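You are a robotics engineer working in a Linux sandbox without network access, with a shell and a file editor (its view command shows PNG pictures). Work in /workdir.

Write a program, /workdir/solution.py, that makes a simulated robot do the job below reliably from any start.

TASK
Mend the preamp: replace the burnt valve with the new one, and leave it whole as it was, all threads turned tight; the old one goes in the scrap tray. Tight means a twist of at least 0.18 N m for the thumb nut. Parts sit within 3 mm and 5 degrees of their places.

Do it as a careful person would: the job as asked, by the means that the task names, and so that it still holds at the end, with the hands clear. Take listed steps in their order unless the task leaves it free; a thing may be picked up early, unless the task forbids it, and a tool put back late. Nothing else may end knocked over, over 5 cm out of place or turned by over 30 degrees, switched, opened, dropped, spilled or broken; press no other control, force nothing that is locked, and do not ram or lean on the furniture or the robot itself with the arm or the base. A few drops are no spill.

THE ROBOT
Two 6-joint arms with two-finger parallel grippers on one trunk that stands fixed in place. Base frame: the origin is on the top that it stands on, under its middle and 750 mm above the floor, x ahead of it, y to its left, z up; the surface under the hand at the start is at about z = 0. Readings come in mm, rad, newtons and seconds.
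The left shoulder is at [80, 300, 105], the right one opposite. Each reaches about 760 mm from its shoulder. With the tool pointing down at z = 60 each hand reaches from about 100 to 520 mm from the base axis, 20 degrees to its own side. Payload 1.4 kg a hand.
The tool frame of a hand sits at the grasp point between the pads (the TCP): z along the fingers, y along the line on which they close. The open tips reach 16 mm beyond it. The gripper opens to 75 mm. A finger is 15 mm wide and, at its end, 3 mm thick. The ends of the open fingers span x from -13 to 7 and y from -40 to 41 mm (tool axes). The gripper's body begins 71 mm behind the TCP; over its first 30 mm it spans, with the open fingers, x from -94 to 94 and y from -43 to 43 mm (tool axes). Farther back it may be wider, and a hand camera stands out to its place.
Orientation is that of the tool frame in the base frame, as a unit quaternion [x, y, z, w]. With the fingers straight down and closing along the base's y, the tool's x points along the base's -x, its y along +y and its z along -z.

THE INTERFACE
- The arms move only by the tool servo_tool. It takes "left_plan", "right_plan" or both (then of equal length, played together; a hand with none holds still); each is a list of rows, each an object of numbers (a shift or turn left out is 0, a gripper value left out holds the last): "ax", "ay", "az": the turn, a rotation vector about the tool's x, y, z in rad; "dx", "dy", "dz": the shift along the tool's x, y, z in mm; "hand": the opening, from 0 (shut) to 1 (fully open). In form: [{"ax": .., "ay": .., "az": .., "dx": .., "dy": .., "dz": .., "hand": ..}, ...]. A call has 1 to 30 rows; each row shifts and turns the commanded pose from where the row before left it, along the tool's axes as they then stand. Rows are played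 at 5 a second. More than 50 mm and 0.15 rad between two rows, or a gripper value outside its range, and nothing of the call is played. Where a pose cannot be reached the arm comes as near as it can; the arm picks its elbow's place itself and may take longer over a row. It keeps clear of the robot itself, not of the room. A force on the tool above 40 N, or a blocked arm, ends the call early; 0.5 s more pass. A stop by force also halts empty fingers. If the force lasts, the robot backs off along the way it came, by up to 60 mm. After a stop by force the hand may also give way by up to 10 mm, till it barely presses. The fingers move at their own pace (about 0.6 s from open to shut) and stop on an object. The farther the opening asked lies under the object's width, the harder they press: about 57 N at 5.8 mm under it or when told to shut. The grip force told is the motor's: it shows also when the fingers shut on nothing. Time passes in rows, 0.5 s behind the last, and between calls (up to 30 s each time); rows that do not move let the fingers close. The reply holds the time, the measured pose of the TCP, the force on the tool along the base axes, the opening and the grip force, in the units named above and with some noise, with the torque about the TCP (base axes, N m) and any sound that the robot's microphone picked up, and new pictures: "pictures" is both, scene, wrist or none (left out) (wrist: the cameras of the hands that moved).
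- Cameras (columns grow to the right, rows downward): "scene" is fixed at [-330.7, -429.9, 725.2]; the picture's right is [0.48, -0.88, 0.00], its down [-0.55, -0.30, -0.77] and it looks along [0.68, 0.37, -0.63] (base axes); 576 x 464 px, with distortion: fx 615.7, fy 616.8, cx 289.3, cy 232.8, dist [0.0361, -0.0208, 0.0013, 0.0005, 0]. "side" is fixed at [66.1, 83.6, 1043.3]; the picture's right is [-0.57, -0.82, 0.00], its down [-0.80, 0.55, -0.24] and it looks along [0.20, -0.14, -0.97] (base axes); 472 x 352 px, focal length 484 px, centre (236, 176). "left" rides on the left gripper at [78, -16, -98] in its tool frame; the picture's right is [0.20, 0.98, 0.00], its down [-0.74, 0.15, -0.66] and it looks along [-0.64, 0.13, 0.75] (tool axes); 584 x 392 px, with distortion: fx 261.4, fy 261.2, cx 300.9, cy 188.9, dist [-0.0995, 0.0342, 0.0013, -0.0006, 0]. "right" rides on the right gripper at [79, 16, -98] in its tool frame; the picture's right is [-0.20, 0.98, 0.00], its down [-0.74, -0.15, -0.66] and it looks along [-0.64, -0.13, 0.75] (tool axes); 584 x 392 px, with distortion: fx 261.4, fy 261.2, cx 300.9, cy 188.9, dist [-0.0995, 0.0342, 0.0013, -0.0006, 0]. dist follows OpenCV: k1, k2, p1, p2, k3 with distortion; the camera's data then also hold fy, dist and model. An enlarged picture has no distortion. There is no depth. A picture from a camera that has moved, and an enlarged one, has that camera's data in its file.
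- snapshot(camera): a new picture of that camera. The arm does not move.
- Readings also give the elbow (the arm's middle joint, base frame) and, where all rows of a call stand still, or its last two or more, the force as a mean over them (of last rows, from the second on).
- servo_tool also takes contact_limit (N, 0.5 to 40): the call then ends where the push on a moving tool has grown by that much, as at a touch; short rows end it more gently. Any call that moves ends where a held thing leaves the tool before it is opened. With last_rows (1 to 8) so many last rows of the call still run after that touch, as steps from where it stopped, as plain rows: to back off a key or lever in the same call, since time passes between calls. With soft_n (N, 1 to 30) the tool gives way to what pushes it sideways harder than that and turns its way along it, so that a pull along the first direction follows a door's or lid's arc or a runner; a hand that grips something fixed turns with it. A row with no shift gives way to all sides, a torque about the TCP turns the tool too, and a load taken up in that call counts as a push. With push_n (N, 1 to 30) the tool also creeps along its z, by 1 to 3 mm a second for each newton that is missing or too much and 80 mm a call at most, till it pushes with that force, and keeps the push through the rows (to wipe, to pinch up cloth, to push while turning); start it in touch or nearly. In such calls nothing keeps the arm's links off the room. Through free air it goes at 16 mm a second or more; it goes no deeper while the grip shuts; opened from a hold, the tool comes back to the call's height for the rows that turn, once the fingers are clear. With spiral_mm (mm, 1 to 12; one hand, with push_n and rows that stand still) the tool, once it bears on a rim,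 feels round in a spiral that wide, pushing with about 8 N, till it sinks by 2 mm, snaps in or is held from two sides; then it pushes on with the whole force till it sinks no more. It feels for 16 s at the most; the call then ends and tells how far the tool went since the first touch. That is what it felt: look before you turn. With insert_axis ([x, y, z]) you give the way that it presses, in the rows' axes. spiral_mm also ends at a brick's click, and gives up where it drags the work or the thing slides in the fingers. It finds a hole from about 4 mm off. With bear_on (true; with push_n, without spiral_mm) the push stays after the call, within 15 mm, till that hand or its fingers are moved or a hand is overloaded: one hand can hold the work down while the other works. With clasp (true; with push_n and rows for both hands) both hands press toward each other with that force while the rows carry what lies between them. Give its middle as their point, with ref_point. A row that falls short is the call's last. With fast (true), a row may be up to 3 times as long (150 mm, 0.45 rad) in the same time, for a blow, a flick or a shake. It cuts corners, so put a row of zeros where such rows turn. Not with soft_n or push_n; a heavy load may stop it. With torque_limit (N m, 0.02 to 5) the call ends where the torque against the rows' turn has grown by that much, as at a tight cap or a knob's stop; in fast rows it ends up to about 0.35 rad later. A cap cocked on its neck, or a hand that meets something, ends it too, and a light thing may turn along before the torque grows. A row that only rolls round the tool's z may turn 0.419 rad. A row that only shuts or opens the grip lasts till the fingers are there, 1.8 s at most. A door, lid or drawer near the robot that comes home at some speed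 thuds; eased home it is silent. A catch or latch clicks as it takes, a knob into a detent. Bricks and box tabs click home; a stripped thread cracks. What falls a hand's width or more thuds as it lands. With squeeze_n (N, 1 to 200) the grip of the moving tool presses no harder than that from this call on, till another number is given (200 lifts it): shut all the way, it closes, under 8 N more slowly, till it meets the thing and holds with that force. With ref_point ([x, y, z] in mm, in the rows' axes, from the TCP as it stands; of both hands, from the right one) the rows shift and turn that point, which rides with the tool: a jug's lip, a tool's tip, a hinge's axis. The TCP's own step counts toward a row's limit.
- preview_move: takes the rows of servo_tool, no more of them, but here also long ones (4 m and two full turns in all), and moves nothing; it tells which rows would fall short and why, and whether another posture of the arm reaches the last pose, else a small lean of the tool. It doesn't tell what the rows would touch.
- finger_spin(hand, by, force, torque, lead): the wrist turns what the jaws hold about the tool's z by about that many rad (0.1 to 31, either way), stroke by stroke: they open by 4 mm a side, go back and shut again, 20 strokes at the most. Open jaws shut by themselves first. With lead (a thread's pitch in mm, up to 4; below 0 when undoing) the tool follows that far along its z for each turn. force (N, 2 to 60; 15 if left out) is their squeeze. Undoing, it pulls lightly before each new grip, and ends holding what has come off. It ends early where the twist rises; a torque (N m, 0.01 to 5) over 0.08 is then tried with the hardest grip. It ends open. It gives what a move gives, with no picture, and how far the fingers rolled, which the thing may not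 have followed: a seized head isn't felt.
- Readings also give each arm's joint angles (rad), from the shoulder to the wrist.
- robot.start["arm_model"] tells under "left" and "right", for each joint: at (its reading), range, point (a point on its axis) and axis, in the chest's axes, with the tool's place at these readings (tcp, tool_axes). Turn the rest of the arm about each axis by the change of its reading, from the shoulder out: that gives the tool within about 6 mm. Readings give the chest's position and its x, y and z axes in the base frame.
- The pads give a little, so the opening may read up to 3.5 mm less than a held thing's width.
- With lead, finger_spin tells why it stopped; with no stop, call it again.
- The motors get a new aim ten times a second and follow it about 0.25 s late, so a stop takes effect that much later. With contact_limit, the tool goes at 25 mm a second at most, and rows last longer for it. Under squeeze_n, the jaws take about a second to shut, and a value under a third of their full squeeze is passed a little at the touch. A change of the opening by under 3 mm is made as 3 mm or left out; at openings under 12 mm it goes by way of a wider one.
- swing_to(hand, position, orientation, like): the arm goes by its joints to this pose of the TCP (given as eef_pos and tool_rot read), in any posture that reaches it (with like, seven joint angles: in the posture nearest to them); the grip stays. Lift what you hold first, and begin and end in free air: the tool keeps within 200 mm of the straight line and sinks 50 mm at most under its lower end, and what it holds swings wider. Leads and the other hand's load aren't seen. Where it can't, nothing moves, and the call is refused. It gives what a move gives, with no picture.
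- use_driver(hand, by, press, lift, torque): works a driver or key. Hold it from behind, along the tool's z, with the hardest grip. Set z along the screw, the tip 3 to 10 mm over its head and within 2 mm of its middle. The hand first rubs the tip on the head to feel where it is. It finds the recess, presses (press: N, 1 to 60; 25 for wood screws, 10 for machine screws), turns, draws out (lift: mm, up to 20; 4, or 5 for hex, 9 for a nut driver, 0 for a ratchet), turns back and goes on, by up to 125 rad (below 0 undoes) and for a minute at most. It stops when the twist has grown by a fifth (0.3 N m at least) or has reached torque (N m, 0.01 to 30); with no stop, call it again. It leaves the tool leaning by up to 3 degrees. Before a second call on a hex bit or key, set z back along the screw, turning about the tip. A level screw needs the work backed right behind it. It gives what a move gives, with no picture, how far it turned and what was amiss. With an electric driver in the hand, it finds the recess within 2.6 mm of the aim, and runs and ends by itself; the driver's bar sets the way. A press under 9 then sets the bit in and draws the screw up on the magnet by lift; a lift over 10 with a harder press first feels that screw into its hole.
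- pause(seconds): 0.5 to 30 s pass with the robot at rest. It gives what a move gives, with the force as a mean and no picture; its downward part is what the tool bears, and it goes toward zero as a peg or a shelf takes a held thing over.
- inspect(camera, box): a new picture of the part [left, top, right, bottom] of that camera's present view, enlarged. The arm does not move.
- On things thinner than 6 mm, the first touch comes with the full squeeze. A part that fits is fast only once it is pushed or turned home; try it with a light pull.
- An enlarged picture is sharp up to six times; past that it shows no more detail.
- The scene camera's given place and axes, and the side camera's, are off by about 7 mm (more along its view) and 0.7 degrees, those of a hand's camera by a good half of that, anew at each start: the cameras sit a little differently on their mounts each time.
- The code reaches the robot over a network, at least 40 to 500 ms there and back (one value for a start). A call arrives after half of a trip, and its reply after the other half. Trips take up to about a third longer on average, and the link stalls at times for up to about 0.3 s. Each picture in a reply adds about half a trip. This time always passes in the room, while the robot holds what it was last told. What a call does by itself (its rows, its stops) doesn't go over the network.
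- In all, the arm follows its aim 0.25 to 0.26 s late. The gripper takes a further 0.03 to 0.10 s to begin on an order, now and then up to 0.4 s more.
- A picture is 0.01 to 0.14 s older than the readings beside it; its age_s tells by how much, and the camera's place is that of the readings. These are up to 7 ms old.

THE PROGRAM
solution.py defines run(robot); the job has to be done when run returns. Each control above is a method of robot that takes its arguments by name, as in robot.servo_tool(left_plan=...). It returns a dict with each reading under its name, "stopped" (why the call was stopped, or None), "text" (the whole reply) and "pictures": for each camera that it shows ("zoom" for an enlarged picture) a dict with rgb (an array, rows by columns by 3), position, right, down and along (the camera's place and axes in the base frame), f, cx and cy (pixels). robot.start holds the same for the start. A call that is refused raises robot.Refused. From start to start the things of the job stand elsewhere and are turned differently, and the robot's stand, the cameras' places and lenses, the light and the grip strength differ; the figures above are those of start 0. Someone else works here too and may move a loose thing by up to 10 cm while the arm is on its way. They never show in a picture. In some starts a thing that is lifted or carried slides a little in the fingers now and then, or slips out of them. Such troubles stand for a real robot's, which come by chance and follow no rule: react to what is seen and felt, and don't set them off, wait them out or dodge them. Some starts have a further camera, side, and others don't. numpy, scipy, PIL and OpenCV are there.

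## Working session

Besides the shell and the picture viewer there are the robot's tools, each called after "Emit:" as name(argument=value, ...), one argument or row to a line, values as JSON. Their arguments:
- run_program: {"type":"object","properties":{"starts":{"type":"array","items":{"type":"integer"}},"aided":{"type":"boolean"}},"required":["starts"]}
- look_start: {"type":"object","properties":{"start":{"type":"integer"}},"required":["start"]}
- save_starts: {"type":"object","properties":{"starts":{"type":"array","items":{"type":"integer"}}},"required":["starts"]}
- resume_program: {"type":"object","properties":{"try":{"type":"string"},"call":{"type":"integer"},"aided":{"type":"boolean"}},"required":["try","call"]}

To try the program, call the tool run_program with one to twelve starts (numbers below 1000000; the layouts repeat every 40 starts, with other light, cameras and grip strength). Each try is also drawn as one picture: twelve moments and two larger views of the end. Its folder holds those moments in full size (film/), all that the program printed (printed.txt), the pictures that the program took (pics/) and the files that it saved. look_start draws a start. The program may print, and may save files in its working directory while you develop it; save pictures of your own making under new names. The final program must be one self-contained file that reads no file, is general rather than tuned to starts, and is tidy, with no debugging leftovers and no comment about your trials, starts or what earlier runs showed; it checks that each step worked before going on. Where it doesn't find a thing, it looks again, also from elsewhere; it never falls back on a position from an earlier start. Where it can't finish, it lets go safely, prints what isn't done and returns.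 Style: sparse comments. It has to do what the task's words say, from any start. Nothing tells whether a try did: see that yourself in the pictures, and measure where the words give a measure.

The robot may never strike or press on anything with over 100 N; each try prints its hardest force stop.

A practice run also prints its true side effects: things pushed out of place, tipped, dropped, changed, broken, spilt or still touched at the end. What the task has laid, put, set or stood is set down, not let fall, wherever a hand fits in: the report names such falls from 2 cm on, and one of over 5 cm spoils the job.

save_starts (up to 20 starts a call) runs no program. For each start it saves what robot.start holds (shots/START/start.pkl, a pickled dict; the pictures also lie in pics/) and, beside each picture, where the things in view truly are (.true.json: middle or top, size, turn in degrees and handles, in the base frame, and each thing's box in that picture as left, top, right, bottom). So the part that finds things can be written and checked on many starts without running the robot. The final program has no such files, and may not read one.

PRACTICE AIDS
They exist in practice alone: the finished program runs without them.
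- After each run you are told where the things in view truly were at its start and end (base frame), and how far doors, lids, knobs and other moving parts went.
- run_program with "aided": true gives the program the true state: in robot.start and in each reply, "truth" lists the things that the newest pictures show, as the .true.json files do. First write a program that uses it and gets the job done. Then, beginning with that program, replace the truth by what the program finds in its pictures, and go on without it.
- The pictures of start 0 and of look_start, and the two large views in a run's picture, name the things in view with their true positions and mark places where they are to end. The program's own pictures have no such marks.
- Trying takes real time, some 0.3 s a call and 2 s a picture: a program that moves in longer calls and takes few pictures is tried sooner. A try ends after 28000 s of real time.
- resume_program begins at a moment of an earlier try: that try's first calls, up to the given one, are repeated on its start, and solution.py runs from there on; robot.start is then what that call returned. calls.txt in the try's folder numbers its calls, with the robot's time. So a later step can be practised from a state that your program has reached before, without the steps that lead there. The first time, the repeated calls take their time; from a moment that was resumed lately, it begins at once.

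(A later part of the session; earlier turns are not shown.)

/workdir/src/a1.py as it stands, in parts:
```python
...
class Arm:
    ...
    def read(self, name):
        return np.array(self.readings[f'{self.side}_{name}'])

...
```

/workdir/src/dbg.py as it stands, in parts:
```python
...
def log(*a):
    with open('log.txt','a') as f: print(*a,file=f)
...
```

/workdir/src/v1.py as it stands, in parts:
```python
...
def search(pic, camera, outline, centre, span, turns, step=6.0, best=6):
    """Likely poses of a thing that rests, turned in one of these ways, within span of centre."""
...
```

Emit:
run_program(
  starts=[100,101,102,103,104,105,106,107,108,109,5,8],
  aided=true,
)

```text
start 100: the program ran to its end; ended at 846 s after 453 calls; force stops 0; side effects: none; picture: runs/016_start100/film.png
truly, at the start (base frame, mm): preamp middle [279.0, -146.0, 64.0], turned -103.0 degrees; valve cage middle [288.0, -107.0, 75.0], turned -103.0 degrees; valve middle [293.0, -82.0, 73.0], turned -103.0 degrees; valve middle [288.0, 183.0, 42.0], turned -82.0 degrees; thumb nut middle [301.0, -48.0, 121.0], turned -103.0 degrees; thumb nut middle [274.0, -167.0, 121.0], turned -103.0 degrees; burnt valve middle [282.0, -133.0, 73.0], turned -103.0 degrees; scrap tray inside top [298.0, -366.0, 4.0], turned -89.0 degrees; green plug middle [452.0, 309.0, 7.0], turned -90.0 degrees; red lead middle [334.0, 329.0, 4.0]; green plug middle [452.0, 349.0, 7.0], turned -90.0 degrees; blue lead middle [334.0, 389.0, 4.0]; scrap tray middle [298.0, -366.0, 15.0], turned -89.0 degrees; red plug middle [242.0, 309.0, 7.0], turned -90.0 degrees; valve holder middle [288.0, 183.0, 10.0], turned -82.0 degrees; green lead middle [545.0, 329.0, 4.0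]
truly, at the end (base frame, mm): preamp middle [279.0, -146.0, 64.0], turned -103.0 degrees; valve cage middle [287.0, -107.0, 75.0], turned -103.0 degrees; valve middle [293.0, -82.0, 73.0], turned -103.0 degrees; valve middle [282.0, -133.0, 73.0], turned -102.0 degrees; thumb nut middle [301.0, -48.0, 121.0], turned 101.0 degrees; thumb nut middle [274.0, -167.0, 121.0], turned -94.0 degrees; burnt valve middle [304.0, -364.0, 20.0], turned 76.0 degrees; scrap tray inside top [298.0, -366.0, 4.0], turned -89.0 degrees; red plug middle [242.0, 349.0, 7.0], turned -90.0 degrees; blue plug middle [242.0, 369.0, 7.0], turned -90.0 degrees; red plug middle [242.0, 309.0, 7.0], turned -90.0 degrees; scrap tray middle [298.0, -366.0, 15.0], turned -89.0 degrees; blue plug middle [242.0, 409.0, 7.0], turned -90.0 degrees; red lead middle [334.0, 329.0, 4.0]; blue lead middle [334.0, 389.0, 4.0]; yellow plug middle [242.0, 429.0, 7.0], turned -90.0 degrees

start 101: the program ran to its end; ended at 1052 s after 536 calls; force stops 0; side effects: none; picture: runs/016_start101/film.png
truly, at the start (base frame, mm): preamp middle [263.0, -155.0, 64.0], turned -94.0 degrees; valve cage middle [266.0, -115.0, 75.0], turned -94.0 degrees; valve middle [267.0, -90.0, 73.0], turned -94.0 degrees; valve middle [283.0, 202.0, 42.0], turned -97.0 degrees; thumb nut middle [270.0, -55.0, 121.0], turned -94.0 degrees; thumb nut middle [262.0, -176.0, 121.0], turned -94.0 degrees; burnt valve middle [264.0, -141.0, 73.0], turned -94.0 degrees; scrap tray inside top [305.0, -370.0, 4.0], turned -90.0 degrees; green plug middle [452.0, 309.0, 7.0], turned -90.0 degrees; red lead middle [334.0, 329.0, 4.0]; green plug middle [452.0, 349.0, 7.0], turned -90.0 degrees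; blue lead middle [334.0, 389.0, 4.0]; scrap tray middle [305.0, -370.0, 15.0], turned -90.0 degrees; valve holder middle [283.0, 202.0, 10.0], turned -97.0 degrees; red plug middle [242.0, 309.0, 7.0], turned -90.0 degrees; green lead middle [545.0, 329.0, 4.0]
truly, at the end (base frame, mm): preamp middle [263.0, -155.0, 64.0], turned -94.0 degrees; valve cage middle [267.0, -115.0, 75.0], turned -94.0 degrees; valve middle [267.0, -89.0, 73.0], turned -94.0 degrees; valve middle [264.0, -141.0, 73.0], turned -94.0 degrees; thumb nut middle [270.0, -54.0, 121.0], turned -87.0 degrees; thumb nut middle [261.0, -176.0, 121.0], turned -85.0 degrees; burnt valve middle [307.0, -369.0, 19.0], turned 75.0 degrees; scrap tray inside top [305.0, -370.0, 4.0], turned -90.0 degrees; red plug middle [242.0, 349.0, 7.0], turned -90.0 degrees; blue plug middle [242.0, 369.0, 7.0], turned -90.0 degrees; red plug middle [242.0, 309.0, 7.0], turned -90.0 degrees; scrap tray middle [305.0, -370.0, 15.0], turned -90.0 degrees; blue plug middle [242.0, 409.0, 7.0], turned -90.0 degrees; red lead middle [334.0, 329.0, 4.0]; yellow plug middle [242.0, 429.0, 7.0], turned -90.0 degrees; blue lead middle [334.0, 389.0, 4.0]

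start 102: the program ran to its end; ended at 834 s after 452 calls; force stops 0; side effects: none; picture: runs/016_start102/film.png
truly, at the start (base frame, mm): preamp middle [261.0, -148.0, 64.0], turned -76.0 degrees; valve cage middle [251.0, -109.0, 75.0], turned -76.0 degrees; valve middle [245.0, -84.0, 73.0], turned -76.0 degrees; valve middle [277.0, 214.0, 42.0], turned -64.0 degrees; thumb nut middle [236.0, -50.0, 121.0], turned -76.0 degrees; thumb nut middle [266.0, -169.0, 121.0], turned -76.0 degrees; burnt valve middle [258.0, -135.0, 73.0], turned -76.0 degrees; scrap tray inside top [283.0, -373.0, 4.0], turned -87.0 degrees; green plug middle [452.0, 309.0, 7.0], turned -90.0 degrees; red lead middle [334.0, 329.0, 4.0]; green plug middle [452.0, 349.0, 7.0], turned -90.0 degrees; blue lead middle [334.0, 389.0, 4.0]; valve holder middle [277.0, 214.0, 10.0], turned -64.0 degrees; scrap tray middle [283.0, -373.0, 15.0], turned -87.0 degrees; red plug middle [242.0, 309.0, 7.0], turned -90.0 degrees; red plug middle [242.0, 349.0, 7.0], turned -90.0 degrees
truly, at the end (base frame, mm): preamp middle [261.0, -148.0, 64.0], turned -76.0 degrees; valve cage middle [252.0, -110.0, 75.0], turned -76.0 degrees; valve middle [245.0, -84.0, 73.0], turned -76.0 degrees; valve middle [258.0, -135.0, 73.0], turned -75.0 degrees; thumb nut middle [236.0, -50.0, 121.0], turned -74.0 degrees; thumb nut middle [266.0, -169.0, 121.0], turned -66.0 degrees; burnt valve middle [285.0, -378.0, 19.0], turned -78.0 degrees; scrap tray inside top [283.0, -373.0, 4.0], turned -87.0 degrees; red plug middle [242.0, 349.0, 7.0], turned -90.0 degrees; blue plug middle [242.0, 369.0, 7.0], turned -90.0 degrees; red plug middle [242.0, 309.0, 7.0], turned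 -90.0 degrees; scrap tray middle [283.0, -373.0, 15.0], turned -87.0 degrees; blue plug middle [242.0, 409.0, 7.0], turned -90.0 degrees; red lead middle [334.0, 329.0, 4.0]; blue lead middle [334.0, 389.0, 4.0]; white plug middle [242.0, -461.0, 7.0], turned -90.0 degrees

start 103: the program ran to its end; ended at 825 s after 454 calls; force stops 0; side effects: none; picture: runs/016_start103/film.png
truly, at the start (base frame, mm): preamp middle [237.0, -142.0, 64.0], turned -94.0 degrees; valve cage middle [240.0, -102.0, 75.0], turned -94.0 degrees; valve middle [241.0, -76.0, 73.0], turned -94.0 degrees; valve middle [280.0, 189.0, 42.0], turned -113.0 degrees; thumb nut middle [244.0, -41.0, 121.0], turned -94.0 degrees; thumb nut middle [236.0, -163.0, 121.0], turned -94.0 degrees; burnt valve middle [238.0, -128.0, 73.0], turned -94.0 degrees; scrap tray inside top [284.0, -363.0, 4.0], turned -82.0 degrees; green plug middle [452.0, 309.0, 7.0], turned -90.0 degrees; red lead middle [334.0, 329.0, 4.0]; green plug middle [452.0, 349.0, 7.0], turned -90.0 degrees; blue lead middle [334.0, 389.0, 4.0]; scrap tray middle [284.0, -363.0, 15.0], turned -82.0 degrees; red plug middle [242.0, 309.0, 7.0], turned -90.0 degrees; valve holder middle [280.0, 189.0, 10.0], turned -113.0 degrees; red plug middle [242.0, 349.0, 7.0], turned -90.0 degrees
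truly, at the end (base frame, mm): preamp middle [237.0, -142.0, 64.0], turned -94.0 degrees; valve cage middle [241.0, -101.0, 75.0], turned -94.0 degrees; valve middle [241.0, -76.0, 73.0], turned -94.0 degrees; valve middle [238.0, -128.0, 73.0], turned -93.0 degrees; thumb nut middle [244.0, -41.0, 121.0], turned -89.0 degrees; thumb nut middle [236.0, -163.0, 121.0], turned 83.0 degrees; burnt valve middle [287.0, -363.0, 19.0], turned 83.0 degrees; scrap tray inside top [284.0, -363.0, 4.0], turned -82.0 degrees; red plug middle [242.0, 349.0, 7.0], turned -90.0 degrees; scrap tray middle [284.0, -363.0, 15.0], turned -82.0 degrees; blue plug middle [242.0, 369.0, 7.0], turned -90.0 degrees; red plug middle [242.0, 309.0, 7.0], turned -90.0 degrees; blue plug middle [242.0, 409.0, 7.0], turned -90.0 degrees; red lead middle [334.0, 329.0, 4.0]; yellow plug middle [242.0, 429.0, 7.0], turned -90.0 degrees; blue lead middle [334.0, 389.0, 4.0]

start 104: the program ran to its end; ended at 982 s after 495 calls; force stops 0; side effects: none; picture: runs/016_start104/film.png
truly, at the start (base frame, mm): preamp middle [247.0, -145.0, 64.0], turned -97.0 degrees; valve cage middle [252.0, -106.0, 75.0], turned -97.0 degrees; valve middle [255.0, -80.0, 73.0], turned -97.0 degrees; valve middle [287.0, 193.0, 42.0], turned -62.0 degrees; thumb nut middle [259.0, -45.0, 121.0], turned -97.0 degrees; thumb nut middle [244.0, -166.0, 121.0], turned -97.0 degrees; burnt valve middle [248.0, -131.0, 73.0], turned -97.0 degrees; scrap tray inside top [310.0, -376.0, 4.0], turned -92.0 degrees; green plug middle [452.0, 309.0, 7.0], turned -90.0 degrees; red lead middle [334.0, 329.0, 4.0]; green plug middle [452.0, 349.0, 7.0], turned -90.0 degrees; blue lead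 middle [334.0, 389.0, 4.0]; scrap tray middle [310.0, -376.0, 15.0], turned -92.0 degrees; valve holder middle [287.0, 193.0, 10.0], turned -62.0 degrees; red plug middle [242.0, 309.0, 7.0], turned -90.0 degrees; red plug middle [242.0, 349.0, 7.0], turned -90.0 degrees
truly, at the end (base frame, mm): preamp middle [246.0, -145.0, 64.0], turned -97.0 degrees; valve cage middle [252.0, -105.0, 75.0], turned -97.0 degrees; valve middle [255.0, -80.0, 73.0], turned -97.0 degrees; valve middle [403.0, -134.0, 15.0], turned 171.0 degrees; thumb nut middle [259.0, -45.0, 121.0], turned -86.0 degrees; thumb nut middle [244.0, -166.0, 121.0], turned -84.0 degrees; burnt valve middle [312.0, -376.0, 19.0], turned 73.0 degrees; scrap tray inside top [310.0, -376.0, 4.0], turned -92.0 degrees; red plug middle [242.0, 349.0, 7.0], turned -90.0 degrees; blue plug middle [242.0, 369.0, 7.0], turned -90.0 degrees; red plug middle [242.0, 309.0, 7.0], turned -90.0 degrees; scrap tray middle [310.0, -376.0, 15.0], turned -92.0 degrees; blue plug middle [242.0, 409.0, 7.0], turned -90.0 degrees; red lead middle [334.0, 329.0, 4.0]; yellow plug middle [242.0, 429.0, 7.0], turned -90.0 degrees; blue lead middle [334.0, 389.0, 4.0]

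start 105: the program ran to its end; ended at 909 s after 482 calls; force stops 0; side effects: none; picture: runs/016_start105/film.png
truly, at the start (base frame, mm): preamp middle [273.0, -152.0, 64.0], turned -97.0 degrees; valve cage middle [278.0, -112.0, 75.0], turned -97.0 degrees; valve middle [281.0, -87.0, 73.0], turned -97.0 degrees; valve middle [315.0, 187.0, 42.0], turned -95.0 degrees; thumb nut middle [286.0, -52.0, 121.0], turned -97.0 degrees; thumb nut middle [271.0, -173.0, 121.0], turned -97.0 degrees; burnt valve middle [275.0, -138.0, 73.0], turned -97.0 degrees; scrap tray inside top [272.0, -375.0, 4.0], turned -92.0 degrees; green plug middle [452.0, 309.0, 7.0], turned -90.0 degrees; red lead middle [334.0, 329.0, 4.0]; green plug middle [452.0, 349.0, 7.0], turned -90.0 degrees; blue lead middle [334.0, 389.0, 4.0]; valve holder middle [315.0, 187.0, 10.0], turned -95.0 degrees; red plug middle [242.0, 309.0, 7.0], turned -90.0 degrees; green lead middle [545.0, 329.0, 4.0]; scrap tray middle [272.0, -375.0, 15.0], turned -92.0 degrees
truly, at the end (base frame, mm): preamp middle [273.0, -152.0, 64.0], turned -97.0 degrees; valve cage middle [279.0, -113.0, 75.0], turned -97.0 degrees; valve middle [281.0, -87.0, 73.0], turned -97.0 degrees; valve middle [275.0, -138.0, 73.0], turned -98.0 degrees; thumb nut middle [286.0, -52.0, 121.0], turned -95.0 degrees; thumb nut middle [271.0, -173.0, 121.0], turned -85.0 degrees; burnt valve middle [277.0, -383.0, 19.0], turned -81.0 degrees; scrap tray inside top [272.0, -375.0, 4.0], turned -92.0 degrees; red plug middle [242.0, 349.0, 7.0], turned -90.0 degrees; blue plug middle [242.0, 369.0, 7.0], turned -90.0 degrees; red plug middle [242.0, 309.0, 7.0], turned -90.0 degrees; scrap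 tray middle [272.0, -375.0, 15.0], turned -92.0 degrees; red lead middle [334.0, 329.0, 4.0]; blue plug middle [242.0, 409.0, 7.0], turned -90.0 degrees; blue lead middle [334.0, 389.0, 4.0]; yellow plug middle [242.0, 429.0, 7.0], turned -90.0 degrees

start 106: the program ran to its end; ended at 1087 s after 482 calls; force stops 0; side effects: none; picture: runs/016_start106/film.png
truly, at the start (base frame, mm): preamp middle [303.0, -149.0, 64.0], turned -99.0 degrees; valve cage middle [309.0, -109.0, 75.0], turned -99.0 degrees; valve middle [313.0, -84.0, 73.0], turned -99.0 degrees; valve middle [299.0, 186.0, 42.0], turned -88.0 degrees; thumb nut middle [318.0, -49.0, 121.0], turned -99.0 degrees; thumb nut middle [299.0, -170.0, 121.0], turned -99.0 degrees; burnt valve middle [305.0, -135.0, 73.0], turned -99.0 degrees; scrap tray inside top [300.0, -368.0, 4.0], turned -90.0 degrees; green plug middle [452.0, 309.0, 7.0], turned -90.0 degrees; red lead middle [334.0, 329.0, 4.0]; green plug middle [452.0, 349.0, 7.0], turned -90.0 degrees; blue lead middle [334.0, 389.0, 4.0]; scrap tray middle [300.0, -368.0, 15.0], turned -90.0 degrees; valve holder middle [299.0, 186.0, 10.0], turned -88.0 degrees; red plug middle [242.0, 309.0, 7.0], turned -90.0 degrees; green lead middle [545.0, 329.0, 4.0]
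truly, at the end (base frame, mm): preamp middle [303.0, -149.0, 64.0], turned -99.0 degrees; valve cage middle [309.0, -109.0, 75.0], turned -99.0 degrees; valve middle [313.0, -84.0, 73.0], turned -99.0 degrees; valve middle [305.0, -135.0, 73.0], turned -99.0 degrees; thumb nut middle [318.0, -49.0, 121.0], turned -94.0 degrees; thumb nut middle [299.0, -170.0, 121.0], turned -89.0 degrees; burnt valve middle [301.0, -369.0, 19.0], turned 75.0 degrees; scrap tray inside top [300.0, -368.0, 4.0], turned -90.0 degrees; red plug middle [242.0, 349.0, 7.0], turned -90.0 degrees; blue plug middle [242.0, 369.0, 7.0], turned -90.0 degrees; scrap tray middle [300.0, -368.0, 15.0], turned -90.0 degrees; red plug middle [242.0, 309.0, 7.0], turned -90.0 degrees; blue plug middle [242.0, 409.0, 7.0], turned -90.0 degrees; red lead middle [334.0, 329.0, 4.0]; blue lead middle [334.0, 389.0, 4.0]; yellow plug middle [242.0, 429.0, 7.0], turned -90.0 degrees

start 107: the program ran to its end; ended at 839 s after 455 calls; force stops 0; side effects: none; picture: runs/016_start107/film.png
truly, at the start (base frame, mm): preamp middle [256.0, -142.0, 64.0], turned -93.0 degrees; valve cage middle [259.0, -102.0, 75.0], turned -93.0 degrees; valve middle [281.0, 239.0, 42.0], turned -78.0 degrees; thumb nut middle [262.0, -41.0, 121.0], turned -93.0 degrees; thumb nut middle [255.0, -163.0, 121.0], turned -93.0 degrees; scrap tray inside top [262.0, -364.0, 4.0], turned -100.0 degrees; green plug middle [452.0, 309.0, 7.0], turned -90.0 degrees; red lead middle [334.0, 329.0, 4.0]; green plug middle [452.0, 349.0, 7.0], turned -90.0 degrees; blue lead middle [334.0, 389.0, 4.0]; valve holder middle [281.0, 239.0, 10.0], turned -78.0 degrees; red plug middle [242.0,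 309.0, 7.0], turned -90.0 degrees; green lead middle [545.0, 329.0, 4.0]; scrap tray middle [262.0, -364.0, 15.0], turned -100.0 degrees; red plug middle [242.0, 349.0, 7.0], turned -90.0 degrees; blue plug middle [242.0, 369.0, 7.0], turned -90.0 degrees
truly, at the end (base frame, mm): preamp middle [256.0, -142.0, 64.0], turned -93.0 degrees; valve cage middle [259.0, -101.0, 75.0], turned -93.0 degrees; valve middle [260.0, -76.0, 73.0], turned -93.0 degrees; valve middle [257.0, -128.0, 73.0], turned -93.0 degrees; thumb nut middle [262.0, -41.0, 121.0], turned -81.0 degrees; thumb nut middle [255.0, -163.0, 121.0], turned -85.0 degrees; burnt valve middle [265.0, -362.0, 20.0], turned 65.0 degrees; scrap tray inside top [262.0, -364.0, 4.0], turned -100.0 degrees; red plug middle [242.0, 349.0, 7.0], turned -90.0 degrees; blue plug middle [242.0, 369.0, 7.0], turned -90.0 degrees; scrap tray middle [262.0, -364.0, 15.0], turned -100.0 degrees; red plug middle [242.0, 309.0, 7.0], turned -90.0 degrees; blue plug middle [242.0, 409.0, 7.0], turned -90.0 degrees; red lead middle [334.0, 329.0, 4.0]; blue lead middle [334.0, 389.0, 4.0]; valve holder middle [280.0, 239.0, 10.0], turned -78.0 degrees

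start 108: the program ran to its end; ended at 835 s after 441 calls; force stops 0; side effects: none; picture: runs/016_start108/film.png
truly, at the start (base frame, mm): preamp middle [233.0, -172.0, 64.0], turned -92.0 degrees; valve cage middle [235.0, -132.0, 75.0], turned -92.0 degrees; valve middle [236.0, -106.0, 73.0], turned -92.0 degrees; valve middle [276.0, 159.0, 42.0], turned -104.0 degrees; thumb nut middle [237.0, -71.0, 121.0], turned -92.0 degrees; thumb nut middle [232.0, -193.0, 121.0], turned -92.0 degrees; burnt valve middle [234.0, -158.0, 73.0], turned -92.0 degrees; scrap tray inside top [284.0, -413.0, 4.0], turned -89.0 degrees; red lead middle [334.0, 279.0, 4.0]; green plug middle [452.0, 299.0, 7.0], turned -90.0 degrees; blue lead middle [334.0, 339.0, 4.0]; green plug middle [452.0, 259.0, 7.0], turned -90.0 degrees; yellow lead middle [334.0, 399.0, 4.0]; red plug middle [242.0, 299.0, 7.0], turned -90.0 degrees; blue plug middle [242.0, 319.0, 7.0], turned -90.0 degrees; red plug middle [242.0, 259.0, 7.0], turned -90.0 degrees
truly, at the end (base frame, mm): preamp middle [233.0, -172.0, 64.0], turned -92.0 degrees; valve cage middle [236.0, -131.0, 75.0], turned -92.0 degrees; valve middle [236.0, -106.0, 73.0], turned -92.0 degrees; valve middle [234.0, -158.0, 73.0], turned -92.0 degrees; thumb nut middle [237.0, -71.0, 121.0], turned -83.0 degrees; thumb nut middle [232.0, -193.0, 121.0], turned -81.0 degrees; burnt valve middle [287.0, -413.0, 19.0], turned 76.0 degrees; scrap tray inside top [284.0, -413.0, 4.0], turned -89.0 degrees; blue plug middle [242.0, 359.0, 7.0], turned -90.0 degrees; blue plug middle [242.0, 319.0, 7.0], turned -90.0 degrees; yellow plug middle [242.0, 379.0, 7.0], turned -90.0 degrees; red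 plug middle [242.0, 299.0, 7.0], turned -90.0 degrees; scrap tray middle [284.0, -413.0, 15.0], turned -89.0 degrees; yellow plug middle [242.0, 419.0, 7.0], turned -90.0 degrees; red plug middle [242.0, 259.0, 7.0], turned -90.0 degrees; blue lead middle [334.0, 339.0, 4.0]

start 109: the program ran to its end; ended at 696 s after 387 calls; force stops 1, the hardest at 54 N; side effects: none; picture: runs/016_start109/film.png
truly, at the start (base frame, mm): preamp middle [245.0, -141.0, 64.0], turned -90.0 degrees; valve cage middle [245.0, -101.0, 75.0], turned -90.0 degrees; valve middle [245.0, -75.0, 73.0], turned -90.0 degrees; valve middle [302.0, 208.0, 42.0], turned -76.0 degrees; thumb nut middle [245.0, -40.0, 121.0], turned -90.0 degrees; thumb nut middle [245.0, -162.0, 121.0], turned -90.0 degrees; burnt valve middle [245.0, -127.0, 73.0], turned -90.0 degrees; scrap tray inside top [317.0, -372.0, 4.0], turned -85.0 degrees; green plug middle [452.0, 309.0, 7.0], turned -90.0 degrees; red lead middle [334.0, 329.0, 4.0]; green plug middle [452.0, 349.0, 7.0], turned -90.0 degrees; blue lead middle [334.0, 389.0, 4.0]; scrap tray middle [317.0, -372.0, 15.0], turned -85.0 degrees; valve holder middle [302.0, 208.0, 10.0], turned -76.0 degrees; red plug middle [242.0, 309.0, 7.0], turned -90.0 degrees; green lead middle [545.0, 329.0, 4.0]
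truly, at the end (base frame, mm): preamp middle [245.0, -141.0, 64.0], turned -90.0 degrees; valve cage middle [245.0, -100.0, 75.0], turned -90.0 degrees; valve middle [245.0, -75.0, 73.0], turned -90.0 degrees; valve middle [245.0, -127.0, 73.0], turned -90.0 degrees; thumb nut middle [245.0, -40.0, 121.0], turned -80.0 degrees; thumb nut middle [149.0, -88.0, 8.0], turned -45.0 degrees; burnt valve middle [320.0, -371.0, 19.0], turned 80.0 degrees; scrap tray inside top [317.0, -372.0, 4.0], turned -85.0 degrees; red plug middle [242.0, 349.0, 7.0], turned -90.0 degrees; red plug middle [242.0, 309.0, 7.0], turned -90.0 degrees; blue plug middle [242.0, 369.0, 7.0], turned -90.0 degrees; red lead middle [334.0, 329.0, 4.0]; blue plug middle [242.0, 409.0, 7.0], turned -90.0 degrees; blue lead middle [334.0, 389.0, 4.0]; yellow plug middle [242.0, 429.0, 7.0], turned -90.0 degrees; valve holder middle [301.0, 208.0, 10.0], turned -76.0 degrees
EXC Trouble('there is no room for the right hand')

start 5: the program ran to its end; ended at 1092 s after 586 calls; force stops 0; side effects: none; picture: runs/016_start5/film.png
truly, at the start (base frame, mm): preamp middle [227.0, -157.0, 64.0], turned -87.0 degrees; valve cage middle [225.0, -117.0, 75.0], turned -87.0 degrees; valve middle [285.0, 207.0, 42.0], turned -66.0 degrees; thumb nut middle [222.0, -56.0, 121.0], turned -87.0 degrees; thumb nut middle [228.0, -178.0, 121.0], turned -87.0 degrees; scrap tray inside top [300.0, -368.0, 4.0], turned -90.0 degrees; green plug middle [452.0, 309.0, 7.0], turned -90.0 degrees; red lead middle [334.0, 329.0, 4.0]; green plug middle [452.0, 349.0, 7.0], turned -90.0 degrees; blue lead middle [334.0, 389.0, 4.0]; valve holder middle [285.0, 207.0, 10.0], turned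 -66.0 degrees; red plug middle [242.0, 309.0, 7.0], turned -90.0 degrees; green lead middle [545.0, 329.0, 4.0]; red plug middle [242.0, 349.0, 7.0], turned -90.0 degrees; blue plug middle [242.0, 369.0, 7.0], turned -90.0 degrees; yellow lead middle [334.0, 449.0, 4.0]
truly, at the end (base frame, mm): preamp middle [227.0, -156.0, 64.0], turned -87.0 degrees; valve cage middle [226.0, -116.0, 75.0], turned -87.0 degrees; valve middle [224.0, -91.0, 73.0], turned -87.0 degrees; valve middle [226.0, -142.0, 73.0], turned -87.0 degrees; thumb nut middle [222.0, -56.0, 121.0], turned 109.0 degrees; thumb nut middle [228.0, -177.0, 121.0], turned -80.0 degrees; burnt valve middle [304.0, -367.0, 19.0], turned 74.0 degrees; scrap tray inside top [300.0, -368.0, 4.0], turned -90.0 degrees; red plug middle [242.0, 349.0, 7.0], turned -90.0 degrees; blue plug middle [242.0, 369.0, 7.0], turned -90.0 degrees; red plug middle [242.0, 309.0, 7.0], turned -90.0 degrees; scrap tray middle [300.0, -368.0, 15.0], turned -90.0 degrees; blue plug middle [242.0, 409.0, 7.0], turned -90.0 degrees; red lead middle [334.0, 329.0, 4.0]; blue lead middle [334.0, 389.0, 4.0]; white plug middle [242.0, -461.0, 7.0], turned -90.0 degrees

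start 8: the program ran to its end; ended at 799 s after 453 calls; force stops 0; side effects: none; picture: runs/016_start8/film.png
truly, at the start (base frame, mm): preamp middle [275.0, -154.0, 64.0], turned -88.0 degrees; valve cage middle [274.0, -114.0, 75.0], turned -88.0 degrees; valve middle [273.0, -88.0, 73.0], turned -88.0 degrees; valve middle [301.0, 227.0, 42.0], turned -95.0 degrees; thumb nut middle [272.0, -53.0, 121.0], turned -88.0 degrees; thumb nut middle [276.0, -175.0, 121.0], turned -88.0 degrees; burnt valve middle [274.0, -140.0, 73.0], turned -88.0 degrees; scrap tray inside top [300.0, -368.0, 4.0], turned -90.0 degrees; green plug middle [452.0, 309.0, 7.0], turned -90.0 degrees; red lead middle [334.0, 329.0, 4.0]; green plug middle [452.0, 349.0, 7.0], turned -90.0 degrees; valve holder middle [301.0, 227.0, 10.0], turned -95.0 degrees; blue lead middle [334.0, 389.0, 4.0]; scrap tray middle [300.0, -368.0, 15.0], turned -90.0 degrees; red plug middle [242.0, 309.0, 7.0], turned -90.0 degrees; red plug middle [242.0, 349.0, 7.0], turned -90.0 degrees
truly, at the end (base frame, mm): preamp middle [275.0, -154.0, 64.0], turned -88.0 degrees; valve cage middle [274.0, -113.0, 75.0], turned -88.0 degrees; valve middle [273.0, -88.0, 73.0], turned -88.0 degrees; valve middle [274.0, -140.0, 73.0], turned -88.0 degrees; thumb nut middle [272.0, -53.0, 121.0], turned -46.0 degrees; thumb nut middle [275.0, -175.0, 121.0], turned -115.0 degrees; burnt valve middle [302.0, -369.0, 19.0], turned 74.0 degrees; scrap tray inside top [300.0, -368.0, 4.0], turned -90.0 degrees; red plug middle [242.0, 349.0, 7.0], turned -90.0 degrees; blue plug middle [242.0, 369.0, 7.0], turned -90.0 degrees; red plug middle [242.0, 309.0, 7.0], turned -90.0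 degrees; scrap tray middle [300.0, -368.0, 15.0], turned -90.0 degrees; blue plug middle [242.0, 409.0, 7.0], turned -90.0 degrees; red lead middle [334.0, 329.0, 4.0]; yellow plug middle [242.0, 429.0, 7.0], turned -90.0 degrees; blue lead middle [334.0, 389.0, 4.0]
```

```bash
cd /workdir; cat > sm.py <<'E'
import sys,glob,re
for d in sorted(glob.glob('runs/%s_*'%sys.argv[1])):
    t=open(d+'/log.txt').read().split('\n');ph='start';out=[];feel=[];ex=[]
    for l in t:
        if l.startswith('CHECK'):ph=l.split()[1]
        elif l.startswith(('TROUBLE','SLIP','poor')):ex.append(ph+':'+l[:70].replace('TROUBLE ',''))
        elif 'heard: ' in l and 'snap' not in l:ex.append(ph+':'+re.search(r"heard: [^']*",l).group(0))
        elif l.startswith('feel'):feel.append(('|' if l.split()[1]=='0' else '')+l.split()[1])
        elif l.startswith('pull'):out.append('pull%.1f'%float(l.split()[1]))
        elif l.startswith('cage ends'):out.append('ends'+re.sub(r'\s+',' ',l[9:]))
        elif l.startswith('tighten'):v=l[9:-1].split();out.append('T%d:%s'%(len(v)-1,v[-1]))
        elif l.startswith('push'):out.append('push'+l.split()[1])
    print(d[9:],'feel',' '.join(feel),' '.join(out))
    for e in ex[:int(sys.argv[2]) if len(sys.argv)>2 else 8]:print('     ',e)
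E
python3 sm.py 016
```

```text
start100 feel |0 |0 |0 2 |0 push25 ends [0.72 0.36] pull0.2 T6:0.47 pull0.3 T6:0.44
      open:heard: pop
      laid:poor 0.61 85
start101 feel |0 |0 2 3.5 5 |0 2 3.5 |0 2 3.5 |0 push25 ends [3.43 3.58] ends [0.66 0.53] pull0.3 T9:0.41 pull0.1 T5:0.38
      open:heard: pop
start102 feel |0 |0 |0 2 |0 2 push25 ends [0.22 0.59] pull0.2 T6:0.41 pull0.4 T6:0.38
      open:heard: pop
      plugged:poor 0.00 0
      tight1:poor 0.70 45
start103 feel |0 |0 |0 2 |0 2 push25 ends [0.14 0.1 ] pull-0.3 T4:0.53 pull0.5 T9:0.49
      open:heard: pop
start104 feel |0 |0 |0 |0 2 push36 ends [0.45 0.34] pull0.6 T3:0.33 pull0.6 T4:0.37
      open:heard: pop
      laid:Trouble('the left arm is stopped on its way')
start105 feel |0 |0 2 |0 2 |0 push25 ends [ 0.33 -0.22] pull0.2 T12:0.51 pull0.6 T3:0.36
      open:heard: pop
      laid:Trouble('the left arm is stopped on its way')
start106 feel |0 2 3.5 |0 |0 2 |0 2 3.5 push25 ends [0.79 0.63] pull0.4 T10:0.42 pull0.3 T4:0.43
      open:heard: pop
      laid:Trouble('the left arm is stopped on its way')
start107 feel |0 |0 |0 2 |0 2 push25 ends [0.45 0.42] pull0.6 T8:0.46 pull0.5 T5:0.57
      open:heard: pop
start108 feel |0 |0 |0 |0 2 3.5 5 |0 2 push25 ends [-0.23 -0.05] pull0.3 T8:0.33 pull0.0 T3:0.36
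      open:heard: pop
      open:poor 0.73 61
      tight1:poor 0.71 46
start109 feel |0 |0 |0 2 push25 ends [0.65 0.49] pull0.9 T5:0.34
      open:heard: pop
      tight1:heard: thud
      tight1:Slipped('a thing slipped out of the fingers')
      tight1:SLIP thumb nut [ 142.1  -132.29  124.79]
      tight1:Trouble('the right arm is stopped on its way')
      tight1:Trouble('there is no room for the right hand')
      tight1:Trouble('there is no room for the right hand')
      tight1:Trouble('there is no room for the right hand')
start5 feel |0 2 3.5 |0 |0 2 3.5 5 |0 2 3.5 5 |0 2 3.5 5 |0 2 3.5 5 |0 2 3.5 5 |0 2 push25 ends [0.34 0.51] pull0.7 T7:0.41 pull0.4 T6:0.42
      nut1:Trouble('the right arm is stopped on its way')
      open:heard: pop
      caged:Trouble('the thumb nut does not go in')
start8 feel |0 |0 |0 2 |0 2 push25 ends [0.25 0.4 ] pull0.5 T6:0.45 pull0.8 T4:0.38
      open:heard: pop
      tight1:poor 0.02 1
      tight1:Missing('the thumb nut is not to be seen')
```

```bash
cd /workdir && ls && wc -l src/*.py && cat mk.sh sg.sh sm.py && ls runs 2>/dev/null | tail -20
```

```text
__pycache__
ana1.py
cal2.py
cal3.py
cal4.py
cal_fing.py
cal_pre.py
dv.py
ed.py
fake.py
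fing.pkl
hold.pkl
kin.py
lg.sh
mk.sh
mont.py
ov.py
p1.py
pics
pre.pkl
runs
sg.sh
shots
slam.py
sm.py
solution.py
src
start0
stiff.py
summ.py
t_cal.py
t_nut.py
t_search.py
t_str.py
tl.sh
tr.py
v
viewlog.py
   228 src/a0.py
   278 src/a1.py
    69 src/dbg.py
    80 src/devlib.py
    39 src/e1.py
    47 src/e2.py
    33 src/e3.py
    31 src/e4.py
    28 src/e5.py
    35 src/e6.py
    13 src/e7.py
   271 src/j0.py
   732 src/j1.py
   647 src/j1_014.py
   381 src/v0.py
   383 src/v1.py
  3295 total
cat src/v1.py src/a1.py src/dbg.py src/j1.py src/$1.py > solution.py; python3 -m py_compile solution.py; date
# sg.sh run fromCheck toCheck [width]
awk -v a="CHECK $2" -v b="CHECK $3" '$0~a{f=1} $0~b{f=0} f' runs/$1/log.txt | grep -v -E '^(  File|    |Traceback|<run_path>|$)' | sed -E "s/\['stops so far: [0-9]+'\]//; s/ rt [0-9]+//; s/ lag \[[^]]*\]//; s/ off \[.*//; s/  +/ /g" | cut -c1-${4:-150}
import sys,glob,re
for d in sorted(glob.glob('runs/%s_*'%sys.argv[1])):
    t=open(d+'/log.txt').read().split('\n');ph='start';out=[];feel=[];ex=[]
    for l in t:
        if l.startswith('CHECK'):ph=l.split()[1]
        elif l.startswith(('TROUBLE','SLIP','poor')):ex.append(ph+':'+l[:70].replace('TROUBLE ',''))
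        elif 'heard: ' in l and 'snap' not in l:ex.append(ph+':'+re.search(r"heard: [^']*",l).group(0))
        elif l.startswith('feel'):feel.append(('|' if l.split()[1]=='0' else '')+l.split()[1])
        elif l.startswith('pull'):out.append('pull%.1f'%float(l.split()[1]))
        elif l.startswith('cage ends'):out.append('ends'+re.sub(r'\s+',' ',l[9:]))
        elif l.startswith('tighten'):v=l[9:-1].split();out.append('T%d:%s'%(len(v)-1,v[-1]))
        elif l.startswith('push'):out.append('push'+l.split()[1])
    print(d[9:],'feel',' '.join(feel),' '.join(out))
    for e in ex[:int(sys.argv[2]) if len(sys.argv)>2 else 8]:print('     ',e)
013_start5
013_start8
014_start2
014_start22
014_start5
014_start8
015_start11
015_start2
016_start100
016_start101
016_start102
016_start103
016_start104
016_start105
016_start106
016_start107
016_start108
016_start109
016_start5
016_start8
```

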